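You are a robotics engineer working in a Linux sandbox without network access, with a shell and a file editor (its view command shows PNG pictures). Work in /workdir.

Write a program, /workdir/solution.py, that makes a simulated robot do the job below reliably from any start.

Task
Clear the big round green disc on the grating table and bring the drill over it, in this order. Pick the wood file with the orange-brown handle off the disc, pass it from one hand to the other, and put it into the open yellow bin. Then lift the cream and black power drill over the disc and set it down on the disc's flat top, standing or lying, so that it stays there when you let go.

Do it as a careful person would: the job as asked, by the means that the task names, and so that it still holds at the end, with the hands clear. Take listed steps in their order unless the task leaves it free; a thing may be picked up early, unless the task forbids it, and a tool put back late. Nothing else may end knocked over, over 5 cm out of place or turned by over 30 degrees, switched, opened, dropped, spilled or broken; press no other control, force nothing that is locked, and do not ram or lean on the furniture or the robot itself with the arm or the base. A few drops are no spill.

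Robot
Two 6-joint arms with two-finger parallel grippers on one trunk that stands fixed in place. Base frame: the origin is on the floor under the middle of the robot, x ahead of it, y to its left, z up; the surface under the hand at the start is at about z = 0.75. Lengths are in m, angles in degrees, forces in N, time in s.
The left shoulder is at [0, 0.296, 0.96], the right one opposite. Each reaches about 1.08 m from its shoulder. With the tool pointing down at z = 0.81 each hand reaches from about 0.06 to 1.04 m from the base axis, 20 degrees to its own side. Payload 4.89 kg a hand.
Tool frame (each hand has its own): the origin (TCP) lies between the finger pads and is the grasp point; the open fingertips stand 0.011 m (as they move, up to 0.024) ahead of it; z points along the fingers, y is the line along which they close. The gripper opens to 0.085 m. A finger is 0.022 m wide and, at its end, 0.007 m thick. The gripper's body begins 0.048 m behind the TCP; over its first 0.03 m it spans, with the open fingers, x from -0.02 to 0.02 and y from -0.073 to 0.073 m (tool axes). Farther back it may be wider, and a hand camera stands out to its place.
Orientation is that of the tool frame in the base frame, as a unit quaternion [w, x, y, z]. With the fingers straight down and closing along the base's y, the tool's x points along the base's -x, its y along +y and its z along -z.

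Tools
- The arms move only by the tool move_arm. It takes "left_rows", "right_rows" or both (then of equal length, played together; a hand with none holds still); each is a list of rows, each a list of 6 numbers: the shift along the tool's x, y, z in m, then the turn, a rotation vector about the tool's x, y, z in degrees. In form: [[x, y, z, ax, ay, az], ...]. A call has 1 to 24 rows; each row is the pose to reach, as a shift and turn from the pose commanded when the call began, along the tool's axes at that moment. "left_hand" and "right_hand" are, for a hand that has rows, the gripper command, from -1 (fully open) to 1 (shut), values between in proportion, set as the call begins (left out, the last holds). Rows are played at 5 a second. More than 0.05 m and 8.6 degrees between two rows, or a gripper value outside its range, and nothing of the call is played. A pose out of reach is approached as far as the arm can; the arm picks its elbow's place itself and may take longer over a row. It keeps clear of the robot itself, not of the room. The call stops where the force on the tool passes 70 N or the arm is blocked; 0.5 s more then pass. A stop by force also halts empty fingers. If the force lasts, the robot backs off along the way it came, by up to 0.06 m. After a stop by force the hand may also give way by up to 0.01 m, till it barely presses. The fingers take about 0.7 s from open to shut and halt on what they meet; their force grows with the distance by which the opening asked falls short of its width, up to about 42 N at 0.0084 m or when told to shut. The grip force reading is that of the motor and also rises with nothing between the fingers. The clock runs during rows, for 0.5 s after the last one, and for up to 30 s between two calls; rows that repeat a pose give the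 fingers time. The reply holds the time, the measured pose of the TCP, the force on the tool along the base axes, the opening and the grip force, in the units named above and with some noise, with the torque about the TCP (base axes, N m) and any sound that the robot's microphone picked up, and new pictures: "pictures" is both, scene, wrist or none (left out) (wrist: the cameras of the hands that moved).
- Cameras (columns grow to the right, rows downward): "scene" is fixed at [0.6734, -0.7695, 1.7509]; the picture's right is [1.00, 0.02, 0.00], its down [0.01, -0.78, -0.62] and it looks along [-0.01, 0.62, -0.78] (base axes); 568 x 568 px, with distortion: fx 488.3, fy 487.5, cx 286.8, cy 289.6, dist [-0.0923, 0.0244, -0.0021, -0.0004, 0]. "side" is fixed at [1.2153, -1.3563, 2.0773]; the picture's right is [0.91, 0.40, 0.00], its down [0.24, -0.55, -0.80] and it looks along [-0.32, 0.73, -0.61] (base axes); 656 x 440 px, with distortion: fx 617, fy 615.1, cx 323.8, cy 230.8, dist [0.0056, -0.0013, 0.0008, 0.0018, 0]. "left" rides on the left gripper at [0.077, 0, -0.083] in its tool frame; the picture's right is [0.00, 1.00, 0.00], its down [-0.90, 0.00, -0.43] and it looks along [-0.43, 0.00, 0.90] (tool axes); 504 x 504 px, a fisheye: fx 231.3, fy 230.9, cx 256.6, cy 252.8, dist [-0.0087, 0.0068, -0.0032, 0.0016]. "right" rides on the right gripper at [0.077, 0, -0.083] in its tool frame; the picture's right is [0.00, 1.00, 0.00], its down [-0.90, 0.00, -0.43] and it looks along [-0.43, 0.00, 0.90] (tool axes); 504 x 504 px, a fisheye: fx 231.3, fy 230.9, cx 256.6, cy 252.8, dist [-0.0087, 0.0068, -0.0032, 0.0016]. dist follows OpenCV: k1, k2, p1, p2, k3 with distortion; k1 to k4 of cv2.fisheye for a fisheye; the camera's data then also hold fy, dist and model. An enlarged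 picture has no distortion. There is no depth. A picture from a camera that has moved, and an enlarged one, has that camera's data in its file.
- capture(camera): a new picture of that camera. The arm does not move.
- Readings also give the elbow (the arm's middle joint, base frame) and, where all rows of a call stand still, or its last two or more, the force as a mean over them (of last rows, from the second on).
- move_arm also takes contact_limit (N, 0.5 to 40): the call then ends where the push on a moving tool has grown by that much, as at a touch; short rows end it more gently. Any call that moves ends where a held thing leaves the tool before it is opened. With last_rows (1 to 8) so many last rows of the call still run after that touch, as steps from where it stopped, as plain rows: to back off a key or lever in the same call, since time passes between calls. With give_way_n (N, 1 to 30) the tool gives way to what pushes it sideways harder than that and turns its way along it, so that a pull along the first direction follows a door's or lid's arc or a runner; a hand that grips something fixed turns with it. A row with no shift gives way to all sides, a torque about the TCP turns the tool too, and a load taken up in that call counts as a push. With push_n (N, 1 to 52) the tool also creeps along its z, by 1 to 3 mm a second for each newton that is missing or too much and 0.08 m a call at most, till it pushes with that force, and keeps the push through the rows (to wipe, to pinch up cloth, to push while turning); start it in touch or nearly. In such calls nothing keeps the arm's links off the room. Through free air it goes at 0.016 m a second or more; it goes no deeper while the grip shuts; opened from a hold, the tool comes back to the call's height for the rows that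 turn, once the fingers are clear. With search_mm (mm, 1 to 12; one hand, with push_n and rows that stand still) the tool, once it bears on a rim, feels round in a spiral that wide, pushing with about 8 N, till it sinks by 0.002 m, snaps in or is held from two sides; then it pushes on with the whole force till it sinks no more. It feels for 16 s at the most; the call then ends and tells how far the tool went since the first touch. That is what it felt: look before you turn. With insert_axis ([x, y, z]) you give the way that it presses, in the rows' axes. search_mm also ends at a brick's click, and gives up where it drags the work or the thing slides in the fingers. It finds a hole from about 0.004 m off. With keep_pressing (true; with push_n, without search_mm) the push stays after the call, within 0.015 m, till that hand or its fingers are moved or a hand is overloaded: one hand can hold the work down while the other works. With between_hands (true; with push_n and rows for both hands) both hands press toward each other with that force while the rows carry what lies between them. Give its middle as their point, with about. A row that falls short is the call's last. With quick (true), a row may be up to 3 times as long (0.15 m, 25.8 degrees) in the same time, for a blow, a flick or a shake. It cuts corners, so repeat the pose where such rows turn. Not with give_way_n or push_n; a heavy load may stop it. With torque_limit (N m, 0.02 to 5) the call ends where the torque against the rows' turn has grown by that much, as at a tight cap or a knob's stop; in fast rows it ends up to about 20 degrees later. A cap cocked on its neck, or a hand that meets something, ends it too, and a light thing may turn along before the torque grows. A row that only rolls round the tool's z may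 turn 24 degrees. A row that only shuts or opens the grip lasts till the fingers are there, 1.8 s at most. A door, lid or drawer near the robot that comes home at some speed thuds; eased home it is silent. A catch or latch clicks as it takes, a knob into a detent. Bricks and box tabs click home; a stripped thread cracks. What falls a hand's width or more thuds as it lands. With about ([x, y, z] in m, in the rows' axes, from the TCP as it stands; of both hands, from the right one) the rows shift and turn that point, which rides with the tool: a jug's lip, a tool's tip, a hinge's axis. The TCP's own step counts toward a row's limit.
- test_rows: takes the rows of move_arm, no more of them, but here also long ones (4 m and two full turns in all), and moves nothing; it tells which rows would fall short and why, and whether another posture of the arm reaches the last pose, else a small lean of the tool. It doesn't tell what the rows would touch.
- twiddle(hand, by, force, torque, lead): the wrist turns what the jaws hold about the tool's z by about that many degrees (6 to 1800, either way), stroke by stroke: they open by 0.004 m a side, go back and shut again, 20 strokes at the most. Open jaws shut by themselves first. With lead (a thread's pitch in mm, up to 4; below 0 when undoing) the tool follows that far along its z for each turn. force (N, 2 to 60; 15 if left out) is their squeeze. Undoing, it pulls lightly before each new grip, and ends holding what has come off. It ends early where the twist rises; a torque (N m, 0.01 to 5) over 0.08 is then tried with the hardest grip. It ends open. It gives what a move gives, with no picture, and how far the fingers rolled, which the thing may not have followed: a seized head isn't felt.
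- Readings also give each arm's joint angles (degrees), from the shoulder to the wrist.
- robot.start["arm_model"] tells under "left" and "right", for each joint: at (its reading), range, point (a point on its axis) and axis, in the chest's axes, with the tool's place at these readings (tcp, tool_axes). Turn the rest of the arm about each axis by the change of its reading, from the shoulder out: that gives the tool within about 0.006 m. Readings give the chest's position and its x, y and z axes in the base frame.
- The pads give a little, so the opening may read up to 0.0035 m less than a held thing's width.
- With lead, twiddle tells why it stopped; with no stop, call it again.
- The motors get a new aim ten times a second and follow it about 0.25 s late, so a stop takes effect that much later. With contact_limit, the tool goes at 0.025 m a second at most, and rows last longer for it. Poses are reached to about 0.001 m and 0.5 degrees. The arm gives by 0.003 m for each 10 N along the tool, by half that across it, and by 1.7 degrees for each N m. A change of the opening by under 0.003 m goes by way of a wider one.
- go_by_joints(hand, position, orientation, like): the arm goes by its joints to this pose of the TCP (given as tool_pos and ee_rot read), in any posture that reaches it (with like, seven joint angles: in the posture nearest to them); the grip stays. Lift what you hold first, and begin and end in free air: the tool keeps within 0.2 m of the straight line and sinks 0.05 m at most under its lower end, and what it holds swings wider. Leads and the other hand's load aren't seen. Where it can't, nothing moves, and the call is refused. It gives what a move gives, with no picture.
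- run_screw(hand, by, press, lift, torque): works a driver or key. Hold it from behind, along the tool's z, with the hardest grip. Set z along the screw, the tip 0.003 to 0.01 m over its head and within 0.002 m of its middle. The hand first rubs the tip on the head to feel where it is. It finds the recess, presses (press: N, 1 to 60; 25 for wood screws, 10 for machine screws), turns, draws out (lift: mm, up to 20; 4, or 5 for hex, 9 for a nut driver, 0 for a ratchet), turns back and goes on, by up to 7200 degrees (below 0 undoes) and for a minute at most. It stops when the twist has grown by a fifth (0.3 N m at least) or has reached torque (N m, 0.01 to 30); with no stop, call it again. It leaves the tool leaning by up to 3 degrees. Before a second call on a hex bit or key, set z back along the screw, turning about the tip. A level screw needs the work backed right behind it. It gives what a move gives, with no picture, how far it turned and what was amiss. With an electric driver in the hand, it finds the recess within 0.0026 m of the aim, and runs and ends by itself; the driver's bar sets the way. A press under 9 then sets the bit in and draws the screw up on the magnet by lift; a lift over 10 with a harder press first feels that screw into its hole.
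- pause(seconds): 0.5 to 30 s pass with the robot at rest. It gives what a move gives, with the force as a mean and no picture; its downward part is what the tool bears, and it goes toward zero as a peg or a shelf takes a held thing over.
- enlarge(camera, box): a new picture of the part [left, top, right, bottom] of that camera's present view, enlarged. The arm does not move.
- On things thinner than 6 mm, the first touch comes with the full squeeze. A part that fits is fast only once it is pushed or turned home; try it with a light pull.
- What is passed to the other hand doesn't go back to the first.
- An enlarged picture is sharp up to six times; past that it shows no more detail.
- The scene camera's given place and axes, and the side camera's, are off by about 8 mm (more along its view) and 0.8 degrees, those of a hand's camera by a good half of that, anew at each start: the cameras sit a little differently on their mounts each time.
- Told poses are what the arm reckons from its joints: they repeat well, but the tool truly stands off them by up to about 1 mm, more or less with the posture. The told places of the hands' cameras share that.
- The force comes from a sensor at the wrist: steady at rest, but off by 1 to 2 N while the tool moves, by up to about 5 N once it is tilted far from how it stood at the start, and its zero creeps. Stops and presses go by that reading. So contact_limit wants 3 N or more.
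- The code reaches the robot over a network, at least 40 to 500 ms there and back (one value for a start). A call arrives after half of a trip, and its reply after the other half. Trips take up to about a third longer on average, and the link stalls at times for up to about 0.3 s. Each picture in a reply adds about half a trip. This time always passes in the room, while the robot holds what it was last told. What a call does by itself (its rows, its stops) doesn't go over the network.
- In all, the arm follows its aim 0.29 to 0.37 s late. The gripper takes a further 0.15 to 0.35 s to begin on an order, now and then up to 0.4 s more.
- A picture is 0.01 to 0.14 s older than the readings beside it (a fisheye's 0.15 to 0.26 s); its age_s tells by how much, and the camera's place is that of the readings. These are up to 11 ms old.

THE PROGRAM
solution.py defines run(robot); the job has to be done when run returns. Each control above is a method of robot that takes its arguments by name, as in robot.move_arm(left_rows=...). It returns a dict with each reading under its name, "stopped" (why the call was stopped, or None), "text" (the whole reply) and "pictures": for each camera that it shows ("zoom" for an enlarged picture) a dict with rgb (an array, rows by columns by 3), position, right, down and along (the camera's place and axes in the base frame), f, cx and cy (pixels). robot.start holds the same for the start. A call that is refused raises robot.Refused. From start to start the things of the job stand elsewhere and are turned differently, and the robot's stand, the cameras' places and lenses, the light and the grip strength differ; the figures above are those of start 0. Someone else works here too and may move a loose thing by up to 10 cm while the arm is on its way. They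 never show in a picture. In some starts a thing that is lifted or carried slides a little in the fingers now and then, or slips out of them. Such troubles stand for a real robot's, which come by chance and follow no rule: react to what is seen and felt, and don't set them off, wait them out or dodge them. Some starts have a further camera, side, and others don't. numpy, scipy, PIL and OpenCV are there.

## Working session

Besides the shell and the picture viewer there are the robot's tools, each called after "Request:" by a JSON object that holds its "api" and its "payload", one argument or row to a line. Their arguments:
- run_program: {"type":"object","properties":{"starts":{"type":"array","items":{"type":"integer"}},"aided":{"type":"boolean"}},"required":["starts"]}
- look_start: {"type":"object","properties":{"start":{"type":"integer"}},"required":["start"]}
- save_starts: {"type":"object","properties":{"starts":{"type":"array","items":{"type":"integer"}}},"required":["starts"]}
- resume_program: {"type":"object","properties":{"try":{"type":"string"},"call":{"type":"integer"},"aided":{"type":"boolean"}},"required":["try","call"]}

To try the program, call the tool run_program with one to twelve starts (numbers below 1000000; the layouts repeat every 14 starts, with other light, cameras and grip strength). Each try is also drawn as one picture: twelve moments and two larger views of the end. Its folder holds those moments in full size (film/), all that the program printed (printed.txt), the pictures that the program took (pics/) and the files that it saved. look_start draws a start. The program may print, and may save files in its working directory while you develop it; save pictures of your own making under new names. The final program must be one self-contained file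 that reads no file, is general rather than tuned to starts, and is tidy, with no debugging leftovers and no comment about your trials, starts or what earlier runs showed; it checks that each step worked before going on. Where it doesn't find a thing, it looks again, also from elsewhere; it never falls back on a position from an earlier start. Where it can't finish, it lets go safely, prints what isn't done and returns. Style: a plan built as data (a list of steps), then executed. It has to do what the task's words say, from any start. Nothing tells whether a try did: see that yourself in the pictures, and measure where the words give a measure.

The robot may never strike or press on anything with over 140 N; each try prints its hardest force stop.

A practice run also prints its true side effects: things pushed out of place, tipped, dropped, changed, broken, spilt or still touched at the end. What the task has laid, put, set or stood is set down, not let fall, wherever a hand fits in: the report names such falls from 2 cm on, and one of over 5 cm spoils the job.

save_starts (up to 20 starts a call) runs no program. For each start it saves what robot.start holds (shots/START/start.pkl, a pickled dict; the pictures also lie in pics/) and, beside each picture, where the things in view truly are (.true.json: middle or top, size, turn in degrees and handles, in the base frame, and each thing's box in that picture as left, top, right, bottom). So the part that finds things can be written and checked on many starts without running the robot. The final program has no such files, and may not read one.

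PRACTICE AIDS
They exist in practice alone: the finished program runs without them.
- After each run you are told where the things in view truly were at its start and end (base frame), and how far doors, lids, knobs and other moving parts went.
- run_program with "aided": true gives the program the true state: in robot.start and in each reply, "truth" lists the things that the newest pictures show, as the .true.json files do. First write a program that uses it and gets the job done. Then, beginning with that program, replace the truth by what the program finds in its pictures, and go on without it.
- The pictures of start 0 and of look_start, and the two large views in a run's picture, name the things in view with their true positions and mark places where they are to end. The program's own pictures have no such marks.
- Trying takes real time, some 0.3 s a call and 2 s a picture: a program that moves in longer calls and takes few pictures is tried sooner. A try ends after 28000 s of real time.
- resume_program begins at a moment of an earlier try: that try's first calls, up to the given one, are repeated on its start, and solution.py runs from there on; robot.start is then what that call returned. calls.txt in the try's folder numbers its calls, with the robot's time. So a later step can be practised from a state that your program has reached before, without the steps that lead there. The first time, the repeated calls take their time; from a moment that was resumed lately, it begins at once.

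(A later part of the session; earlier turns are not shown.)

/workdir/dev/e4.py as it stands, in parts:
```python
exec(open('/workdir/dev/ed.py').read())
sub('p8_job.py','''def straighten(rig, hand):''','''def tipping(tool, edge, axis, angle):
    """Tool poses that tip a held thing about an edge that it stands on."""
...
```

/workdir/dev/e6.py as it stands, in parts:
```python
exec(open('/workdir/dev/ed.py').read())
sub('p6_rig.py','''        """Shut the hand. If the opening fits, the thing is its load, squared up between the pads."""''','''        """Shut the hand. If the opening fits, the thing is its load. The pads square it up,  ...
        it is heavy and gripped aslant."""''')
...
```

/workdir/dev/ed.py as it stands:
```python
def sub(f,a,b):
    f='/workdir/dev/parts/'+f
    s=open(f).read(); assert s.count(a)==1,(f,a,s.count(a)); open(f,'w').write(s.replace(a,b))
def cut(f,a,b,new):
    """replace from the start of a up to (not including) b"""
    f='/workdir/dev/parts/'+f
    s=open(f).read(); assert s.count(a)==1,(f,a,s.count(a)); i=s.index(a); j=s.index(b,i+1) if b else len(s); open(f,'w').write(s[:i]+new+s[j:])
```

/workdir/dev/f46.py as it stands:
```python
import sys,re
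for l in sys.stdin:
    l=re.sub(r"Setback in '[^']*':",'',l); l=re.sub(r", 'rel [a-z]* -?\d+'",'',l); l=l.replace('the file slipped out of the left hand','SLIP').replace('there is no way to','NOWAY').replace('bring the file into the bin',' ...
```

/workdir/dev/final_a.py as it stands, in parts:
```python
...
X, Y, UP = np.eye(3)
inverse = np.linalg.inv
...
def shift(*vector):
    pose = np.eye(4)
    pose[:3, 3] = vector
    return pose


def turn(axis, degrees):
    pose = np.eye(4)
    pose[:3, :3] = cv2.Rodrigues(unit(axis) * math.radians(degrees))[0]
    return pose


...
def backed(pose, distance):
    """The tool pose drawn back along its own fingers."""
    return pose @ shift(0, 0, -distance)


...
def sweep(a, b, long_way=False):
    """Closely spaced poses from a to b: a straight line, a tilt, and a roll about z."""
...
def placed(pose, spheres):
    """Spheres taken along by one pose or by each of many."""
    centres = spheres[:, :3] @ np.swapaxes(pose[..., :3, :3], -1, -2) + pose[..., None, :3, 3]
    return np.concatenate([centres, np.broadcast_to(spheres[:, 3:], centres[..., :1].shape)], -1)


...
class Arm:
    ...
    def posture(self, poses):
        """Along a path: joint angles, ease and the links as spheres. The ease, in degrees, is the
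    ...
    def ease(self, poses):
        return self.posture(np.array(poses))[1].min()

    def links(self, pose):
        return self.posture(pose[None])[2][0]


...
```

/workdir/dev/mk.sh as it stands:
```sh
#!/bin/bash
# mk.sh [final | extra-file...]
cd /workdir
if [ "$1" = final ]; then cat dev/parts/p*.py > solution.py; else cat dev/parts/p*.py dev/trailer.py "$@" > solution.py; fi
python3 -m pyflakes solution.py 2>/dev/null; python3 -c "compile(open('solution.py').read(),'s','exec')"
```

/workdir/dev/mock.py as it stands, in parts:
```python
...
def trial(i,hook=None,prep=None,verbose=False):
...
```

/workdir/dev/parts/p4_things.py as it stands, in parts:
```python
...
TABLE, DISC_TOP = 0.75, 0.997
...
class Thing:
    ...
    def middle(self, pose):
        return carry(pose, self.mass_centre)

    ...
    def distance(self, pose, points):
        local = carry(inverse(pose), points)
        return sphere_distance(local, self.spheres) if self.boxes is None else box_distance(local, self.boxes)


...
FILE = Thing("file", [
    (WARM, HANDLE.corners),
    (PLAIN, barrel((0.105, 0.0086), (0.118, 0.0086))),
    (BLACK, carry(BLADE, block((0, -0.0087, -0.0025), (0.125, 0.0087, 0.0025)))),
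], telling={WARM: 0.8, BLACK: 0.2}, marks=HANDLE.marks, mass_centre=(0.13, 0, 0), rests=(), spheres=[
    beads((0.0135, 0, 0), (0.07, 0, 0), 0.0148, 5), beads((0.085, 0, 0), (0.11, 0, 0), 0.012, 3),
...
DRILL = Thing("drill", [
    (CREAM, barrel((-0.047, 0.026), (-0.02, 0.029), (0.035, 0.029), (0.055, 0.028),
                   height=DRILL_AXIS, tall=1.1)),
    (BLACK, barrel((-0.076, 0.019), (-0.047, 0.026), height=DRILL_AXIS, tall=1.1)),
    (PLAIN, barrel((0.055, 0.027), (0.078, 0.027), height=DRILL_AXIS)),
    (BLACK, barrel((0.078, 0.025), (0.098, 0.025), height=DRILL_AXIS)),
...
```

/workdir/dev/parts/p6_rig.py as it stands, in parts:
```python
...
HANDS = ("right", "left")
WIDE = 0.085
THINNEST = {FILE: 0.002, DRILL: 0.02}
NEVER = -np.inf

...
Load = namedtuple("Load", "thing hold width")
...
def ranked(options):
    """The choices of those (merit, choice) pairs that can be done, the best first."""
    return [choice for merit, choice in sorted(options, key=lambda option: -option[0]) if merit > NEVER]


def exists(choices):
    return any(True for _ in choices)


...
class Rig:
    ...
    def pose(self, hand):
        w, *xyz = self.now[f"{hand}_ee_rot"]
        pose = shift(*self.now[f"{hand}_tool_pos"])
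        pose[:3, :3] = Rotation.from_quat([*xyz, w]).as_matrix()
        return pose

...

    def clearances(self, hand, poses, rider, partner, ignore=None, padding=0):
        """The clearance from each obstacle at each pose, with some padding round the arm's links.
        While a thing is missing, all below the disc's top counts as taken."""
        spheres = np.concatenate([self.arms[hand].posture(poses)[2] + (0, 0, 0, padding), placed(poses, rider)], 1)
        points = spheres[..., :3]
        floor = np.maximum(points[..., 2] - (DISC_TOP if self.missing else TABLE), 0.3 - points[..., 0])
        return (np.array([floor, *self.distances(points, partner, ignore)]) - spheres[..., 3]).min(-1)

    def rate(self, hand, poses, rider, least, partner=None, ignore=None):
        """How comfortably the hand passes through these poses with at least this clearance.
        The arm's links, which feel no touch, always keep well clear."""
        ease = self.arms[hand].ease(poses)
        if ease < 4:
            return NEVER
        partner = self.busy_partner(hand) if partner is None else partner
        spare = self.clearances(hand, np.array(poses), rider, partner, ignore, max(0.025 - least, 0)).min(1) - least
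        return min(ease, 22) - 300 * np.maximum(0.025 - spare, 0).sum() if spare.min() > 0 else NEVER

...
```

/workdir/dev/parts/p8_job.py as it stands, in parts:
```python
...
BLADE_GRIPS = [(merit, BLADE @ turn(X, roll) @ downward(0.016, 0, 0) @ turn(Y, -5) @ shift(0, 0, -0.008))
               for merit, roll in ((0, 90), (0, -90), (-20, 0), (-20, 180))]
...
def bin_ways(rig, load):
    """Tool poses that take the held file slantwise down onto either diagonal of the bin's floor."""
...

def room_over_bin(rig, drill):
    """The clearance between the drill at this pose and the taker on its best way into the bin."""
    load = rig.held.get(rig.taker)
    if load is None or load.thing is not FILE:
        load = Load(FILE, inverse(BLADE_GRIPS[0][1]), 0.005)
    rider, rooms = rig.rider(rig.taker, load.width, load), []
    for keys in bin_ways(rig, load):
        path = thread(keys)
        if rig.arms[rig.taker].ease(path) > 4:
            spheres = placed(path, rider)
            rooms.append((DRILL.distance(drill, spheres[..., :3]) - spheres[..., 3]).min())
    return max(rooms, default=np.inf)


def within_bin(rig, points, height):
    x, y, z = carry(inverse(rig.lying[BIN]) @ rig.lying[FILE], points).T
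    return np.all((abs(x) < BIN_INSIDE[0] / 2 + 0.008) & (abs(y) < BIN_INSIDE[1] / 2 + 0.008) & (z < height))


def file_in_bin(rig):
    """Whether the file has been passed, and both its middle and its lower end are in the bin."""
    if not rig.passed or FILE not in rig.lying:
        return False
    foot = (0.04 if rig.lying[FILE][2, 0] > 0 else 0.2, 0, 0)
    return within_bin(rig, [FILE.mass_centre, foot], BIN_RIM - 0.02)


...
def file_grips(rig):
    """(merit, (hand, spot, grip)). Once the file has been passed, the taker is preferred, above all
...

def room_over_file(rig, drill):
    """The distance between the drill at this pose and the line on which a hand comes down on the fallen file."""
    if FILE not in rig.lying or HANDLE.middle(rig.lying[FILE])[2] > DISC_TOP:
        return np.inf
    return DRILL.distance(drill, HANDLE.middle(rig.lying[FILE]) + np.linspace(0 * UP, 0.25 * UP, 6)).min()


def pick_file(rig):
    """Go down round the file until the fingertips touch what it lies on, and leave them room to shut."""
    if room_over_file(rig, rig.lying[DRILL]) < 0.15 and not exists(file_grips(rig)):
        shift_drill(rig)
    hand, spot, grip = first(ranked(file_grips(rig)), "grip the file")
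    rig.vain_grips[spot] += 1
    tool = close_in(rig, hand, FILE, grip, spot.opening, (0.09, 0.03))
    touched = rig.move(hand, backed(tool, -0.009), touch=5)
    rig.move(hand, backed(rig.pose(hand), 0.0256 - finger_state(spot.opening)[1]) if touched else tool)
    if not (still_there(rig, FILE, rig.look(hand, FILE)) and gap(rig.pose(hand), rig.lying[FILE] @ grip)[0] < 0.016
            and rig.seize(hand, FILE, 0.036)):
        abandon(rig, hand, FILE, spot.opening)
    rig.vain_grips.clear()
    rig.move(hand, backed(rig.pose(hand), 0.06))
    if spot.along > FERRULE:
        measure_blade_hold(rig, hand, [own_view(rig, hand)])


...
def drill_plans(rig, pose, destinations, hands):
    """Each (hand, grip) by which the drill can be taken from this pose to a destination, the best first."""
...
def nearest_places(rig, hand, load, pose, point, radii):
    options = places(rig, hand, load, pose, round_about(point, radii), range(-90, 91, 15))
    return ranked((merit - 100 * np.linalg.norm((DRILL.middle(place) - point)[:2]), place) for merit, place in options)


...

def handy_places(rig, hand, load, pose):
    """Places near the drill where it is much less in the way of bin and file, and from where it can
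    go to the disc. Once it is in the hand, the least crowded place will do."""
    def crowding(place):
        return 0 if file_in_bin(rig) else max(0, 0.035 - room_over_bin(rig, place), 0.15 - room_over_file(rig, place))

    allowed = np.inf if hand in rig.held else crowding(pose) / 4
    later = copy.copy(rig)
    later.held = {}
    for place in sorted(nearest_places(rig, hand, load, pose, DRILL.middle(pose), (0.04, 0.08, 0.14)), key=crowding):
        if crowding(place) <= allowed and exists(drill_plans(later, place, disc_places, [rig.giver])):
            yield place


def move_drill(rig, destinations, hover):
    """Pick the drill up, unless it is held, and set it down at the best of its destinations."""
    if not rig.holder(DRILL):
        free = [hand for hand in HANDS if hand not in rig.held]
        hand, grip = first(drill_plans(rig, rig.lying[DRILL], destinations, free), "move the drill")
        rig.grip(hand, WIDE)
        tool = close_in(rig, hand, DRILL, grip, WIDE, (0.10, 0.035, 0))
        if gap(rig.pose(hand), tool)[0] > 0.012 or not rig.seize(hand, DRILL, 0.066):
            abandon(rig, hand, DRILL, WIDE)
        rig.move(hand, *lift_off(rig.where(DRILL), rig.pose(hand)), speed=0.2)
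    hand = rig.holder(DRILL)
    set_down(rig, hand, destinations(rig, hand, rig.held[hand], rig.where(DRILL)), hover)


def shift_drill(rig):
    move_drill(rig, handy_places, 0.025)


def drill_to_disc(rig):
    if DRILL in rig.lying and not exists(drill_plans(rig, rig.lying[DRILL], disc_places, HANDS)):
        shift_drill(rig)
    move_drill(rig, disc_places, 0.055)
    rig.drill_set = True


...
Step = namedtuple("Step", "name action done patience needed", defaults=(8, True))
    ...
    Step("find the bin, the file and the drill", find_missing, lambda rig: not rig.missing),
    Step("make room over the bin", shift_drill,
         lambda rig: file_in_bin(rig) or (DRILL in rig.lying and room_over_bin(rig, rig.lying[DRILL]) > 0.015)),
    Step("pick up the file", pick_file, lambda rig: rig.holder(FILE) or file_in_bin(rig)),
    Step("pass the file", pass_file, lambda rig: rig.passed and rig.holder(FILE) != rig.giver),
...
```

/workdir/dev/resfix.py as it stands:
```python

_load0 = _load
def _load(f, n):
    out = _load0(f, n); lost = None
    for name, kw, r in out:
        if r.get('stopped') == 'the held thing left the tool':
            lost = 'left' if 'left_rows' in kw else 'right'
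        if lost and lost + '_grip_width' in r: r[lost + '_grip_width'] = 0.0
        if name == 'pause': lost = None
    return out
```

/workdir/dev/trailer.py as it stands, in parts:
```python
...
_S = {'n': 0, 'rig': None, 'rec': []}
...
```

```bash
cd /workdir; cp -r dev/parts dev/parts_bak7; python3 - <<'E'
exec(open('/workdir/dev/ed.py').read())
cut('p8_job.py','def room_over_bin','def within_bin','''def bin_sweeps(rig):
    """For each way into the bin that is within reach, the spheres that the taker and the file pass through."""
    load = rig.held.get(rig.taker)
    if load is None or load.thing is not FILE:
        load = Load(FILE, inverse(BLADE_GRIPS[0][1]), 0.005)
    rider = rig.rider(rig.taker, load.width, load)
    return [placed(path, rider) for path in map(thread, bin_ways(rig, load)) if rig.arms[rig.taker].ease(path) > 4]


''')
cut('p8_job.py','def room_over_file','def pick_file','''def grip_sweeps(rig):
    """For the best grips on the lying file, were the drill not there, the spheres that the arm passes through."""
    bare = copy.copy(rig)
    bare.lying = {thing: pose for thing, pose in rig.lying.items() if thing is not DRILL}
    sweeps = []
    for hand, spot, grip in ranked(file_grips(bare))[:20] if FILE in rig.lying else ():
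        tool = rig.lying[FILE] @ grip
        sweeps.append(rig.swept(hand, sweep(tool, backed(tool, 0.11)), rig.rider(hand, spot.opening, None), ARM_ROOM))
    return sweeps


''')
sub('p8_job.py','''    if room_over_file(rig, rig.lying[DRILL]) < 0.15 and not exists(file_grips(rig)):
''','''    if not exists(file_grips(rig)) and grip_sweeps(rig):
''')
cut('p8_job.py','def handy_places','def move_drill','')
cut('p8_job.py','def shift_drill','def drill_to_disc','''def room_beside(drill, sweeps):
    """The clearance between the drill at this pose and the freest of some sweeps."""
    return max(((DRILL.distance(drill, each[..., :3]) - each[..., 3]).min() for each in sweeps), default=np.inf)


def bin_is_open(rig):
    return file_in_bin(rig) or (DRILL in rig.lying and room_beside(rig.lying[DRILL], bin_sweeps(rig)) > 0.015)


def shift_drill(rig):
    """Move the drill to a place nearby where it is much less in the way of bin and file, and from
    where it can go to the disc. Once it is in the hand, the least crowded place will do."""
    needs = [] if file_in_bin(rig) else [(0.035, bin_sweeps(rig)), (0.02, grip_sweeps(rig))]
    later = copy.copy(rig)
    later.held = {}

    def crowding(place):
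        return max([0, *(room - room_beside(place, sweeps) for room, sweeps in needs)])

    def handy_places(rig, hand, load, pose):
        allowed = np.inf if hand in rig.held else crowding(pose) / 4
        options = nearest_places(rig, hand, load, pose, DRILL.middle(pose), (0.04, 0.08, 0.14, 0.22))
        return (place for place in sorted(options, key=crowding)
                if crowding(place) <= allowed and exists(drill_plans(later, place, disc_places, HANDS)))

    move_drill(rig, handy_places, 0.025)


''')
sub('p8_job.py','''    Step("make room over the bin", shift_drill,
         lambda rig: file_in_bin(rig) or (DRILL in rig.lying and room_over_bin(rig, rig.lying[DRILL]) > 0.015)),
''','''    Step("make room over the bin", shift_drill, bin_is_open),
''')
sub('p6_rig.py','''    def clearances(self, hand, poses, rider, partner, ignore=None, padding=0):
        """The clearance from each obstacle at each pose, with some padding round the arm's links.
        While a thing is missing, all below the disc's top counts as taken."""
        spheres = np.concatenate([self.arms[hand].posture(poses)[2] + (0, 0, 0, padding), placed(poses, rider)], 1)
''','''    def swept(self, hand, poses, rider, padding):
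        """The spheres of arm and hand at each pose, with some padding round the arm's links."""
        return np.concatenate([self.arms[hand].posture(poses)[2] + (0, 0, 0, padding), placed(poses, rider)], 1)

    def clearances(self, hand, poses, rider, partner, ignore=None, padding=0):
        """The clearance from each obstacle at each pose. While a thing is missing, all below the
        disc's top counts as taken."""
        spheres = self.swept(hand, poses, rider, padding)
''')
sub('p6_rig.py','''        spare = self.clearances(hand, np.array(poses), rider, partner, ignore, max(0.025 - least, 0)).min(1) - least
''','''        spare = self.clearances(hand, np.array(poses), rider, partner, ignore, max(ARM_ROOM - least, 0)).min(1) - least
''')
sub('p6_rig.py','''WIDE = 0.085
''','''WIDE = 0.085
ARM_ROOM = 0.025
''')
E
grep -n "room_over\|handy_places" dev/*.py dev/parts/*.py | grep -v final_a | cut -c1-160 | head -20; cat dev/trailer.py | head -70 | cut -c1-220
```

```text
dev/e1.py:177:sub('p8_job.py','''def room_over_bin(''','''def free_bin_ways(rig, load):
dev/e1.py:183:def room_over_bin(''')
dev/t55.py:9:            if not crowds_file(rig,p) and room_over_bin(rig,p)>0.035: OUT.append(str((P(p), exists(drill_plans(rig,p,disc_places,[rig.giver])), rig
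dev/t64.py:12:_p('disc',rig.disc,'drill',pose[:3,3].round(3),pose[:3,0].round(2),'bin',rig.lying[BIN][:3,3],'file',carry(rig.lying[FILE],[(0,0,0),FILE_TIP]).rou
dev/t64.py:19:    sc=sorted(((min(room_over_file(rig,p)-0.15,room_over_bin(rig,p)-0.035),room_over_file(rig,p),room_over_bin(rig,p),*DRILL.middle(p)[:2],math.de
dev/parts/p8_job.py:415:    def handy_places(rig, hand, load, pose):
dev/parts/p8_job.py:421:    move_drill(rig, handy_places, 0.025)


# ================= development logging
import builtins, pickle, sys, time, traceback
np.set_printoptions(precision=3, suppress=True, linewidth=200)
_log = open('log.txt', 'w') if not globals().get('OFFLINE') else sys.stdout
_S = {'n': 0, 'rig': None, 'rec': []}
def L(*a): builtins.print('[%d %.0f]' % (_S['n'], _S['rig'].now['clock'] if _S['rig'] else 0), *a, file=_log, flush=True)
def print(*a):
    if _log is not sys.stdout: builtins.print('[%d]' % _S['n'], *a)
    L('##', *a)
def P(T): return '%s %s' % (T[:3, 3].round(4).tolist(), Rotation.from_matrix(T[:3, :3]).as_euler('xyz', degrees=True).round(1).tolist())
class _Proxy:
    def __init__(s, robot, replay=(), hook=None):
        s.r, s.Refused, s.replay, s.hook = robot, robot.Refused, list(replay), hook
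        s.start = s.replay.pop(0)[2] if s.replay else robot.start
        s.f = open('rec.pkl', 'wb') if not globals().get('OFFLINE') else None
        s.save('start', {}, s.start)
    def save(s, name, kw, r):
        if s.f: pickle.dump((name, kw, dict(r)), s.f); s.f.flush()
    def __getattr__(s, name):
        def f(**kw):
            if s.replay:
                n, k, r = s.replay.pop(0)
                if n != name: L('REPLAY MISMATCH', n, name)
            else:
                r = (s.hook and s.hook(s, name, kw)) or getattr(s.r, name)(**kw)
                for t in r.get('truth') or ():
                    if 'centre' in t: _S.setdefault('truth', {})[t['name']] = t
            _S['n'] += 1; s.save(name, kw, r)
            extra = [l for l in r['text'].split('\n') if l.startswith(('heard', 'stopped'))]
            if extra: L('  >>', [e[:90] for e in extra], [(r[h + '_contact_force'], r[h + '_grip_width']) for h in HANDS if h + '_rows' in kw])
            return r
        return f
def _wrap(name, after):
    f = globals()[name]
    def g(*a, **k):
        try: r = f(*a, **k)
        except Setback:
            after(None, *a); raise
        after(r, *a); return r
    globals()[name] = g
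_refine = refine
def refine(thing, views, pose, *a, **k):
    m = _refine(thing, views, pose, *a, **k); _S['rec'].append((m, pose))
    if k.get('firmness') == 5: L(' detector %.2f moved %.1f' % (m.agreement, 1000 * thing.moved(m.pose, pose)))
    return m
def _rc(r, rig, thing, view):
    m, p = _S['rec'][-1]; L(' recheck', thing.name, 'agr %.2f shown %.2f moved %.1f' % (m.agreement, m.shown, 1000 * thing.moved(m.pose, p)), P(m.pose))
_wrap('still_there', _rc)
def _mh(r, rig, hand, views, *a):
    h = rig.held[hand]; ms = [m for m, p in _S['rec'] if np.allclose(m.pose, rig.where(h.thing), atol=1e-6)]
    L(' hold', hand, h.thing.name, 'agr %.2f' % ms[-1].agreement if ms else 'KEPT', P(h.hold), 'w', rig.opening(hand)); _S['rec'].clear()
_wrap('measure_hold', _mh)
_wrap('likely', lambda r, rig, thing, views, *a: L(' likely', thing.name, len(views), [('%.2f/%.2f' % (m.agreement, m.shown), thing.middle(m.pose).round(3).tolist(), round(math.degrees(math.atan2(m.pose[1, 0], m.pose[0, 
_wrap('from_two_sides', lambda r, rig, thing, *a: r and L(' two sides', ['%.2f' % m.agreement for m in r], '%.2f' % r[0].shown, P(r[0].pose)))
_wrap('check_direction', lambda r, rig, views: L(' direction', [('%.3f' % m.agreement, round(m.evidence), '%.2f' % m.shown) for m, p in _S['rec'][-3:]], P(rig.lying[FILE])))
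_wrap('camera_offset', lambda r, *a: L(' offset', None if r is None else (1000 * r).round(1)))
def _found(r, rig, thing):
    t = _S.get('truth', {}).get({FILE: 'wood file', BIN: 'parts bin', DRILL: 'power drill'}[thing])
    if thing in rig.lying and _S['n'] > 36 and t:
        L(' found' if thing not in rig.missing else ' NOT found', thing.name, carry(rig.lying[thing], {FILE: (0.1225, 0, 0), BIN: (0, 0, 0.062), DRILL: (0, 0, 0.138)}[thing]).round(3).tolist(), 'truth', t['centre'], t['y
_wrap('find', _found)
def _step(st):
    def act(rig):
        _S['rig'] = rig; _S['step'] = st.name; t = time.process_time(); L('STEP', st.name)
        st.action(rig); L('  ok cpu %.1f' % (time.process_time() - t), *(['disc', rig.disc] if st.action is find_disc else []))
    return st._replace(action=act)
PLAN[:] = [_step(s) for s in PLAN]
_run = run
```

```bash
cd /workdir; sed -i 's/exists(drill_plans(later, place, disc_places, HANDS)))/exists(drill_plans(later, place, disc_places, [rig.giver])))/' dev/parts/p8_job.py
cat > dev/t66.py <<'E'
# mock with the file dropped at a given place: layout x y yaw
exec(open('/workdir/dev/mock.py').read().split("if __name__")[0])
i=int(sys.argv[1]); x,y,yaw=map(float,sys.argv[2:5]); left=[1]
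def hook(s,h):
    if left and h=='left' and 'into the bin' in _S['step'] and h in s.att:
        left.pop(); s.att.pop(h); s.w[h]=0.0; s.T[FILE]=shift(x,y,TABLE)@turn(UP,yaw)@shift(-0.1225,0,0)@FILE.rests[0]; return True
trial(i,hook,verbose=len(sys.argv)>5)
E
(python3 dev/t46.py 106 8 59 36 2>&1 | python3 dev/f46.py & (python3 dev/mock.py 5 13; python3 dev/t66.py 12 0.814 -0.013 11 2>&1 | cut -c1-700); wait)
```

```text
5 t242 cpu21 calls117 pics47 ROOM ease8@47 disc-3@110 arm14@72 file8@88 bin2@85 drill8@51 ['rel drill -5', 'rel file 9', 'rel drill -5'] []
13 t207 cpu7 calls99 pics41  ease8@89 disc-3@92 arm14@52 file8@69 bin2@66 drill8@93 ['rel file 9', 'rel drill -5'] []
12 t273 cpu26 calls140 pics59  ease6@85 disc-3@134 arm14@51 file5@113 bin2@111 drill12@81 ['rel drill -5', 'rel file 8', 'rel drill -5'] [" Setback in 'put the file into the bin': the file slipped out of the left hand"]
seed 106 8 t269 cpu26  ease6 disc-3 arm14 file4 bin0 drill12 ['[0.8, -0.08] gaps [40, 162, 41]', 'shallow19'] [  SLIP]
seed 8 8 t306 cpu26  ease7 disc-3 arm14 file5 bin0 drill10 ['[0.87, 0.1] gaps [167, 49, 36]'] [  SLIP,   NOWAY bin]
seed 59 3 t340 cpu45  ease8 disc-3 arm14 file5 bin2 drill12 ['[0.83, 0.14] gaps [184, 29, 34]'] [  SLIP,   NOWAY bin]
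seed 36 8 t279 cpu26 ROOM ease8 disc-3 arm14 file5 bin2 drill12 ['[0.82, 0.09] gaps [185, 15, 41]', 'shallow22'] [  SLIP,   NOWAY bin]
```

```bash
cd /workdir; dev/mk.sh dev/res.py dev/resfix.py; cat dev/res.py
```

```text
RESUME=('/workdir/runs/020_start96/rec.pkl',65)
```

Request:
{"api": "resume_program", "payload": {
  "try": "020_start96",
  "call": 66,
  "aided": true
}}

```text
start 96: the program ran to its end; ended at 1073 s after 322 calls; force stops 0; side effects: wood file was dropped, not set down; power drill was dropped, not set down; picture: runs/027_start96/film.png
truly, at the start (base frame, m): wood file middle [0.657, -0.297, 1.012], turned 97.0 degrees; parts bin middle [0.652, 0.221, 0.812], turned -43.0 degrees; power drill middle [0.888, 0.058, 0.888], turned 180.0 degrees; green disc top top [0.714, -0.406, 0.997], turned 0.0 degrees
truly, at the end (base frame, m): wood file middle [0.652, 0.221, 0.763], turned 77.0 degrees; parts bin middle [0.653, 0.22, 0.812], turned -43.0 degrees; power drill middle [0.761, -0.397, 1.031], turned 125.0 degrees; green disc top top [0.714, -0.406, 0.997], turned 0.0 degrees; battery release button middle [0.634, -0.391, 1.036], turned to -0.0 degrees (shut 0.0, open 12.0); drill battery middle [0.658, -0.447, 1.037], turned 125.0 degrees; drill trigger middle [0.751, -0.366, 1.03], slid to -0.0 (shut 0.0, open 0.009); drill direction switch middle [0.778, -0.373, 1.034], slid to 0.005 (shut -0.005, open 0.005)
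truly, parts that move: drill chuck turns from 0 (shut) to 360 (open) degrees: 0 at the start, -41.4 to 219.6 on the way, 219.6 at the end; drill torque collar turns from 0 (shut) to 240 (open) degrees: 240 at the start, 239.5 to 240 on the way, 240 at the end; drill speed switch slides from 0 (shut) to 12 (open) mm: 0 at the start, 0 to 0 on the way, 0 at the end; drill trigger slides from 0 (shut) to 9 (open) mm: -0 at the start, -0 to -0 on the way, -0 at the end; drill direction switch slides from -5 (shut) to 5 (open) mm: 5 at the start, 4.9 to 5 on the way, 5 at the end; battery release button turns from 0 (shut) to 12 (open) degrees: -0 at the start, -0 to -0 on the way, -0 at the end
[65] Setback in 'put the file into the bin': the file slipped out of the left hand
[93] Setback in 'pick up the file': the drill is not where it was
[101] Setback in 'pick up the file': the file is not where it was
[119] Setback in 'put the file into the bin': the file slipped out of the left hand
[141] Setback in 'put the file into the bin': the file slipped out of the left hand
[193] Setback in 'set the drill on the disc': the drill is not where it was
[220] Setback in 'set the drill on the disc': the drill is not where it was
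[246] Setback in 'set the drill on the disc': the drill is not where it was
[272] Setback in 'set the drill on the disc': the drill is not where it was
[298] Setback in 'set the drill on the disc': the drill is not where it was
[325] Setback in 'set the drill on the disc': the drill is not where it was
[351] Setback in 'set the drill on the disc': the drill is not where it was
[378] Setback in 'set the drill on the disc': the drill is not where it was
[387] Not done: set the drill on the disc; take the hands away
```

```bash
cd /workdir; sed -n '/^\[6[5-9] /,$p' runs/027_start96/log.txt | cut -c1-210 | head -150
```

```text
[65 154] ## Setback in 'put the file into the bin': the file slipped out of the left hand
[65 154] STEP find the bin, the file and the drill
[68 183]  likely file 1 [('0.82/0.79', [0.743, 0.013, 0.866], 56), ('0.78/0.86', [0.672, -0.049, 0.763], -166), ('0.72/1.00', [0.656, -0.022, 0.831], 176)]
[71 195]  two sides ['0.81', '0.81', '0.81', '0.82', '0.69', '0.68', '0.68', '0.70', '0.69', '0.61'] 1.00 [0.6968, -0.0386, 0.764] [-0.0, 0.4, 10.8]
[72 195]  direction [('0.683', 1038, '1.00'), ('0.875', 10110, '1.00'), ('0.811', 9378, '1.00')] [0.6968, -0.0386, 0.764] [-0.0, 0.4, 10.8]
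[72 195]  found file [0.817, -0.016, 0.763] truth [0.814, -0.013, 0.76] 11.0 139 [0.728, 0.791]
[72 195]   ok cpu 4.6
[72 195] STEP pick up the file
[75 210]  recheck drill agr 0.87 shown 0.99 moved 7.7 [0.8877, 0.0589, 0.75] [0.0, 0.0, -179.2]
[77 215]  recheck drill agr 0.87 shown 0.96 moved 8.4 [0.889, 0.0591, 0.75] [0.0, 0.0, -177.0]
[79 218]  recheck drill agr 0.87 shown 0.87 moved 6.4 [0.8901, 0.0579, 0.75] [0.0, 0.0, -175.7]
[84 234]   >> ['stopped in row 4 (right hand): the force on the tool changed by as much as was asked; the '] [([0.3, 1.4, -12.9], 0.0588)]
[87 242]  hold right drill agr 0.77 [-0.0656, 0.0, 0.1969] [180.0, 29.8, 180.0] w 0.0588
[89 245]   >> ['stopped in row 3 (right hand): the force on the tool changed by as much as was asked; the '] [([1.7, 1.3, -12.8], 0.0588)]
[92 252]   >> ['heard: thud'] [([1.5, 0.2, 0.4], 0.0852)]
[93 255]  recheck drill agr 0.49 shown 0.96 moved 88.4 [0.7869, -0.1542, 0.997] [0.0, 0.0, 172.4]
[93 255] ## Setback in 'pick up the file': the drill is not where it was
[93 255] STEP find the bin, the file and the drill
[97 271]  likely drill 1 [('0.79/0.95', [0.926, 0.067, 0.783], -176), ('0.79/0.95', [0.926, 0.067, 0.783], -176)]
[99 278]  two sides ['0.81', '0.80', '0.81', '0.82'] 0.97 [0.9538, -0.0513, 0.7895] [92.9, 0.0, -175.5]
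[99 278]  found drill [0.943, 0.086, 0.782] truth [0.937, 0.09, 0.783] -175.0 87 [0.743, 0.823]
[99 278]   ok cpu 4.7
[99 278] STEP pick up the file
[101 285]  recheck file agr 0.00 shown 0.00 moved 403.0 [0.5149, -0.3976, 0.764] [-0.0, 0.4, 18.3]
[101 285] ## Setback in 'pick up the file': the file is not where it was
[101 285] STEP find the bin, the file and the drill
[103 294]  likely file 1 [('0.83/1.00', [0.805, 0.062, 0.763], -4), ('0.76/0.97', [0.787, 0.068, 0.831], -2), ('0.73/0.96', [0.65, 0.068, 0.763], -180)]
[105 300]  two sides ['0.83', '0.83', '0.83', '0.85', '0.85', '0.84', '0.71', '0.71', '0.71', '0.71'] 1.00 [0.6757, 0.0731, 0.764] [-0.0, 0.4, -4.6]
[106 300]  direction [('0.713', 1068, '1.00'), ('0.934', 7668, '1.00'), ('0.879', 7262, '1.00')] [0.6757, 0.0731, 0.764] [-0.0, 0.4, -4.6]
[106 300]  found file [0.798, 0.063, 0.763] truth [0.796, 0.067, 0.76] -2.0 139 [0.728, 0.791]
[106 300]   ok cpu 8.4
[106 300] STEP pick up the file
[108 307]  recheck file agr 0.90 shown 1.00 moved 3.4 [0.6742, 0.0712, 0.764] [-0.0, 0.4, -3.4]
[111 314]  recheck file agr 0.93 shown 1.00 moved 2.7 [0.6723, 0.0712, 0.764] [-0.0, 0.4, -2.9]
[112 314]   >> ['stopped in row 5 (left hand): the force on the tool changed by as much as was asked; the c'] [([-0.5, 1.0, 1.2], 0.0364)]
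[114 320]  recheck file agr 0.95 shown 0.99 moved 0.9 [0.6718, 0.071, 0.764] [-0.0, 0.4, -2.7]
[117 325]  hold left file agr 0.96 [0.1353, -0.0076, 0.0077] [90.2, -2.7, 175.9] w 0.0048
[117 325]   ok cpu 2.1
[117 325] STEP put the file into the bin
[118 325]   >> ['stopped in row 11 (left hand): the held thing left the tool; the commanded pose is now the'] [([1.6, -0.4, -1.3], 0.0)]
[119 332] ## Setback in 'put the file into the bin': the file slipped out of the left hand
[119 332] STEP find the bin, the file and the drill
[124 350]  likely file 1 [('0.87/0.94', [0.917, 0.051, 0.831], 14), ('0.85/0.98', [0.883, 0.043, 0.866], 15), ('0.84/0.87', [0.938, 0.057, 0.763], 14)]
[126 356]  two sides ['0.83', '0.83', '0.81', '0.66', '0.66', '0.66', '0.57', '0.57'] 0.93 [0.8108, 0.0255, 0.7589] [0.6, -30.4, 13.2]
[126 356]  found file [0.914, 0.05, 0.821] truth [0.918, 0.049, 0.804] 12.0 114 [0.743, 0.865]
[126 356]   ok cpu 7.4
[126 356] STEP pick up the file
[130 371]  recheck file agr 0.87 shown 0.94 moved 2.8 [0.809, 0.0248, 0.7588] [0.8, -30.6, 12.9]
[133 379]  recheck file agr 0.88 shown 0.94 moved 8.7 [0.8076, 0.0245, 0.7593] [1.1, -28.4, 12.2]
[134 379]   >> ['stopped in row 5 (left hand): the force on the tool changed by as much as was asked; the c'] [([0.1, 1.5, -0.8], 0.036)]
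[136 384]  recheck file agr 0.88 shown 0.93 moved 7.1 [0.8068, 0.0248, 0.7577] [1.6, -27.2, 11.2]
[139 390]  hold left file agr 0.89 [0.1361, 0.0076, 0.0089] [-90.3, -4.1, -175.9] w 0.0048
[139 390]   ok cpu 3.6
[139 390] STEP put the file into the bin
[140 390]   >> ['stopped in row 9 (left hand): the held thing left the tool; the commanded pose is now the '] [([0.2, 0.9, -0.1], 0.0)]
[141 396] ## Setback in 'put the file into the bin': the file slipped out of the left hand
[141 396] STEP find the bin, the file and the drill
[144 406]  likely file 1 [('0.88/0.93', [0.887, 0.066, 0.831], 22), ('0.80/1.00', [0.761, 0.026, 0.763], -173), ('0.85/0.88', [0.918, 0.044, 0.763], 7)]
[146 413]  two sides ['0.88', '0.88', '0.88', '0.64', '0.64', '0.63', '0.62', '0.60', '0.67'] 0.91 [0.7835, 0.0278, 0.7633] [4.2, -16.6, 13.0]
[146 413]  found file [0.898, 0.054, 0.798] truth [0.897, 0.057, 0.791] 14.0 166 [0.748, 0.834]
[146 413]   ok cpu 7.1
[146 413] STEP pick up the file
[149 426]  recheck file agr 0.90 shown 0.91 moved 3.9 [0.7826, 0.0287, 0.7616] [4.3, -17.8, 12.8]
[152 434]  recheck file agr 0.93 shown 0.91 moved 4.7 [0.7818, 0.0276, 0.7614] [4.1, -16.8, 13.5]
[153 434]   >> ['stopped in row 5 (left hand): the force on the tool changed by as much as was asked; the c'] [([-0.3, 0.7, 0.4], 0.0364)]
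[155 439]  recheck file agr 0.93 shown 0.91 moved 4.2 [0.7815, 0.0276, 0.7626] [4.1, -15.5, 13.5]
[158 445]  hold left file agr 0.94 [0.1372, -0.0, 0.0124] [180.0, -1.7, 180.0] w 0.018
[158 445]   ok cpu 3.8
[158 445] STEP put the file into the bin
[160 451]  recheck bin agr 0.97 shown 0.41 moved 3.1 [0.6524, 0.2194, 0.75] [0.0, 0.0, -43.4]
[160 451]  detector 0.86 moved 6.4
[162 455]  recheck bin agr 0.96 shown 0.45 moved 0.7 [0.6524, 0.2198, 0.75] [0.0, 0.0, -43.6]
[169 476]  recheck bin agr 0.96 shown 0.90 moved 2.5 [0.6535, 0.2196, 0.75] [0.0, 0.0, -43.0]
[170 476]  recheck file agr 0.84 shown 1.00 moved 1.2 [0.6245, 0.1008, 0.7704] [3.0, 0.4, 76.6]
[170 476]   ok cpu 0.9
[170 476] STEP set the drill on the disc
[172 481]  recheck drill agr 0.81 shown 0.96 moved 5.9 [0.9487, -0.05, 0.7895] [92.9, 0.0, -176.5]
[174 486]  recheck drill agr 0.83 shown 0.58 moved 4.3 [0.9508, -0.048, 0.7895] [92.9, 0.0, -175.2]
[176 489]  recheck drill agr 0.83 shown 0.47 moved 2.3 [0.9486, -0.0484, 0.7895] [92.9, 0.0, -175.7]
[181 519]   >> ['stopped in row 5 (left hand): the force on the tool changed by as much as was asked; the c'] [([-1.3, 1.6, -14.5], 0.0436)]
[184 525]  hold left drill agr 0.69 [0.0801, 0.0, 0.0736] [-125.7, 0.0, 90.0] w 0.0436
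[186 530]   >> ['stopped in row 5 (left hand): the force on the tool changed by as much as was asked; the c'] [([-1.2, 1.1, -15.5], 0.0444)]
[193 547]  recheck drill agr 0.81 shown 0.84 moved 41.5 [0.6943, -0.4363, 1.0365] [92.9, 0.0, -170.4]
[193 547] ## Setback in 'set the drill on the disc': the drill is not where it was
[193 547] STEP find the bin, the file and the drill
[198 561]  likely drill 1 [('0.83/1.00', [0.655, -0.322, 1.03], -171), ('0.83/1.00', [0.655, -0.322, 1.03], -171)]
[200 567]  two sides ['0.80', '0.79', '0.80', '0.80'] 1.00 [0.6974, -0.4374, 1.0365] [92.9, 0.0, -170.3]
[200 567]  found drill [0.674, -0.302, 1.029] truth [0.671, -0.298, 1.031] -170.0 87 [0.991, 1.071]
[200 567]   ok cpu 3.4
[200 567] STEP set the drill on the disc
[202 574]  recheck drill agr 0.79 shown 1.00 moved 2.7 [0.6957, -0.436, 1.0365] [92.9, 0.0, -170.2]
[204 578]  recheck drill agr 0.70 shown 0.97 moved 7.2 [0.7003, -0.4312, 1.0365] [92.9, 0.0, -169.0]
[206 581]  recheck drill agr 0.69 shown 0.64 moved 8.9 [0.7001, -0.425, 1.0365] [92.9, 0.0, -169.6]
[210 591]   >> ['stopped in row 5 (right hand): the force on the tool changed by as much as was asked; the '] [([0.0, -0.6, -14.7], 0.0432)]
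[213 599]  hold right drill agr 0.66 [-0.071, -0.0, -0.067] [-45.2, -0.0, -90.0] w 0.0432
[215 605]   >> ['stopped in row 3 (right hand): the force on the tool changed by as much as was asked; the '] [([-0.2, -0.1, -13.4], 0.0444)]
[220 617]  recheck drill agr 0.79 shown 0.98 moved 43.8 [0.7515, -0.5482, 1.0365] [92.9, 0.0, -179.7]
[220 617] ## Setback in 'set the drill on the disc': the drill is not where it was
[220 617] STEP find the bin, the file and the drill
[223 624]  likely drill 1 [('0.83/1.00', [0.73, -0.431, 1.03], 180), ('0.83/1.00', [0.73, -0.431, 1.03], -180), ('0.72/0.95', [0.64, -0.232, 1.117], -87)]
[227 638]  two sides ['0.81', '0.81', '0.82', '0.81', '0.58', '0.59', '0.55', '0.53', '0.56', '0.53'] 1.00 [0.7525, -0.5512, 1.0365] [92.9, 0.0, -180.0]
[227 638]  found drill [0.752, -0.413, 1.029] truth [0.75, -0.41, 1.031] -179.0 87 [0.991, 1.071]
[227 638]   ok cpu 3.8
[227 638] STEP set the drill on the disc
[229 645]  recheck drill agr 0.78 shown 1.00 moved 1.8 [0.7521, -0.5499, 1.0365] [92.9, 0.0, -179.8]
[231 650]  recheck drill agr 0.70 shown 0.98 moved 8.2 [0.7585, -0.5461, 1.0365] [92.9, 0.0, -178.0]
[233 653]  recheck drill agr 0.69 shown 0.61 moved 9.2 [0.7637, -0.5387, 1.0365] [92.9, 0.0, -177.7]
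[237 663]   >> ['stopped in row 4 (right hand): the force on the tool changed by as much as was asked; the '] [([0.9, 0.0, -12.7], 0.0436)]
[240 671]  hold right drill agr 0.68 [-0.1079, -0.0, 0.0092] [-86.7, -0.0, -90.0] w 0.0436
[246 686]  recheck drill agr 0.78 shown 0.99 moved 44.8 [0.7281, -0.5284, 1.0365] [92.9, 0.0, 170.8]
[246 686] ## Setback in 'set the drill on the disc': the drill is not where it was
[246 686] STEP find the bin, the file and the drill
[249 694]  likely drill 1 [('0.81/1.00', [0.727, -0.407, 1.03], 171), ('0.81/1.00', [0.727, -0.407, 1.03], 171), ('0.71/0.98', [0.642, -0.213, 1.117], -89)]
[253 708]  two sides ['0.81', '0.81', '0.81', '0.81', '0.59', '0.60', '0.62', '0.56', '0.58', '0.56'] 1.00 [0.7291, -0.5295, 1.0365] [92.9, 0.0, 170.6]
[253 708]  found drill [0.752, -0.394, 1.029] truth [0.749, -0.39, 1.031] 171.0 87 [0.991, 1.071]
[253 708]   ok cpu 4.9
[253 708] STEP set the drill on the disc
[255 716]  recheck drill agr 0.78 shown 1.00 moved 2.9 [0.7291, -0.528, 1.0365] [92.9, 0.0, 171.0]
[257 720]  recheck drill agr 0.70 shown 0.97 moved 7.7 [0.7358, -0.5254, 1.0365] [92.9, 0.0, 172.6]
[259 724]  recheck drill agr 0.70 shown 0.65 moved 8.1 [0.7421, -0.5212, 1.0365] [92.9, 0.0, 173.6]
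[263 733]   >> ['stopped in row 4 (right hand): the force on the tool changed by as much as was asked; the '] [([0.4, -0.6, -9.3], 0.0432)]
[266 742]  hold right drill agr 0.63 [-0.1025, -0.0, 0.0128] [-91.2, 0.0, -90.0] w 0.0432
[272 756]  recheck drill agr 0.78 shown 0.99 moved 37.9 [0.7109, -0.5267, 1.0365] [92.9, 0.0, 162.5]
[272 756] ## Setback in 'set the drill on the disc': the drill is not where it was
[272 756] STEP find the bin, the file and the drill
[275 765]  likely drill 1 [('0.80/1.00', [0.728, -0.406, 1.03], 162), ('0.80/1.00', [0.728, -0.406, 1.03], 162), ('0.71/0.98', [0.648, -0.206, 1.117], -90)]
[279 780]  two sides ['0.80', '0.80', '0.81', '0.81', '0.56', '0.59', '0.58', '0.57', '0.57', '0.47'] 1.00 [0.711, -0.5274, 1.0365] [92.9, 0.0, 161.9]
[279 780]  found drill [0.754, -0.396, 1.029] truth [0.751, -0.393, 1.031] 163.0 87 [0.991, 1.071]
[279 780]   ok cpu 4.8
[279 780] STEP set the drill on the disc
[281 788]  recheck drill agr 0.77 shown 1.00 moved 2.1 [0.7104, -0.5265, 1.0365] [92.9, 0.0, 162.2]
[283 792]  recheck drill agr 0.71 shown 0.98 moved 6.3 [0.7161, -0.5254, 1.0365] [92.9, 0.0, 163.5]
[285 796]  recheck drill agr 0.71 shown 0.64 moved 6.0 [0.7206, -0.5216, 1.0365] [92.9, 0.0, 163.6]
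[289 804]   >> ['stopped in row 5 (right hand): the force on the tool changed by as much as was asked; the '] [([0.6, 0.0, -10.6], 0.0436)]
[292 813]  hold right drill agr 0.66 [-0.1025, -0.0, 0.0167] [-92.0, -0.0, -90.0] w 0.0436
[298 827]  recheck drill agr 0.78 shown 0.99 moved 40.7 [0.6896, -0.5207, 1.0365] [92.9, 0.0, 152.9]
[298 827] ## Setback in 'set the drill on the disc': the drill is not where it was
[298 827] STEP find the bin, the file and the drill
[301 836]  likely drill 1 [('0.80/1.00', [0.726, -0.404, 1.03], 152), ('0.80/1.00', [0.726, -0.404, 1.03], 152), ('0.68/0.97', [0.639, -0.203, 1.117], -84)]
[305 850]  two sides ['0.80', '0.80', '0.80', '0.80', '0.59', '0.61', '0.57', '0.57'] 1.00 [0.6891, -0.5215, 1.0365] [92.9, 0.0, 152.1]
[305 850]  found drill [0.754, -0.4, 1.029] truth [0.752, -0.397, 1.031] 153.0 87 [0.991, 1.071]
[305 850]   ok cpu 5.0
[305 850] STEP set the drill on the disc
[307 858]  recheck drill agr 0.77 shown 1.00 moved 3.4 [0.6896, -0.5211, 1.0365] [92.9, 0.0, 152.8]
[309 863]  recheck drill agr 0.72 shown 0.97 moved 3.9 [0.6933, -0.521, 1.0365] [92.9, 0.0, 153.5]
[311 866]  recheck drill agr 0.72 shown 0.64 moved 4.8 [0.6976, -0.519, 1.0365] [92.9, 0.0, 153.6]
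[315 875]   >> ['stopped in row 5 (right hand): the force on the tool changed by as much as was asked; the '] [([-0.6, 0.2, -13.4], 0.0432)]
[318 883]  hold right drill agr 0.69 [-0.1026, -0.0, 0.0303] [-98.0, -0.0, -90.0] w 0.0432
[320 888]   >> ['stopped in row 5 (right hand): the force on the tool changed by as much as was asked; the '] [([-0.6, 0.0, -14.5], 0.0444)]
[325 900]  recheck drill agr 0.75 shown 0.99 moved 42.6 [0.6714, -0.5026, 1.0365] [92.9, 0.0, 142.6]
```

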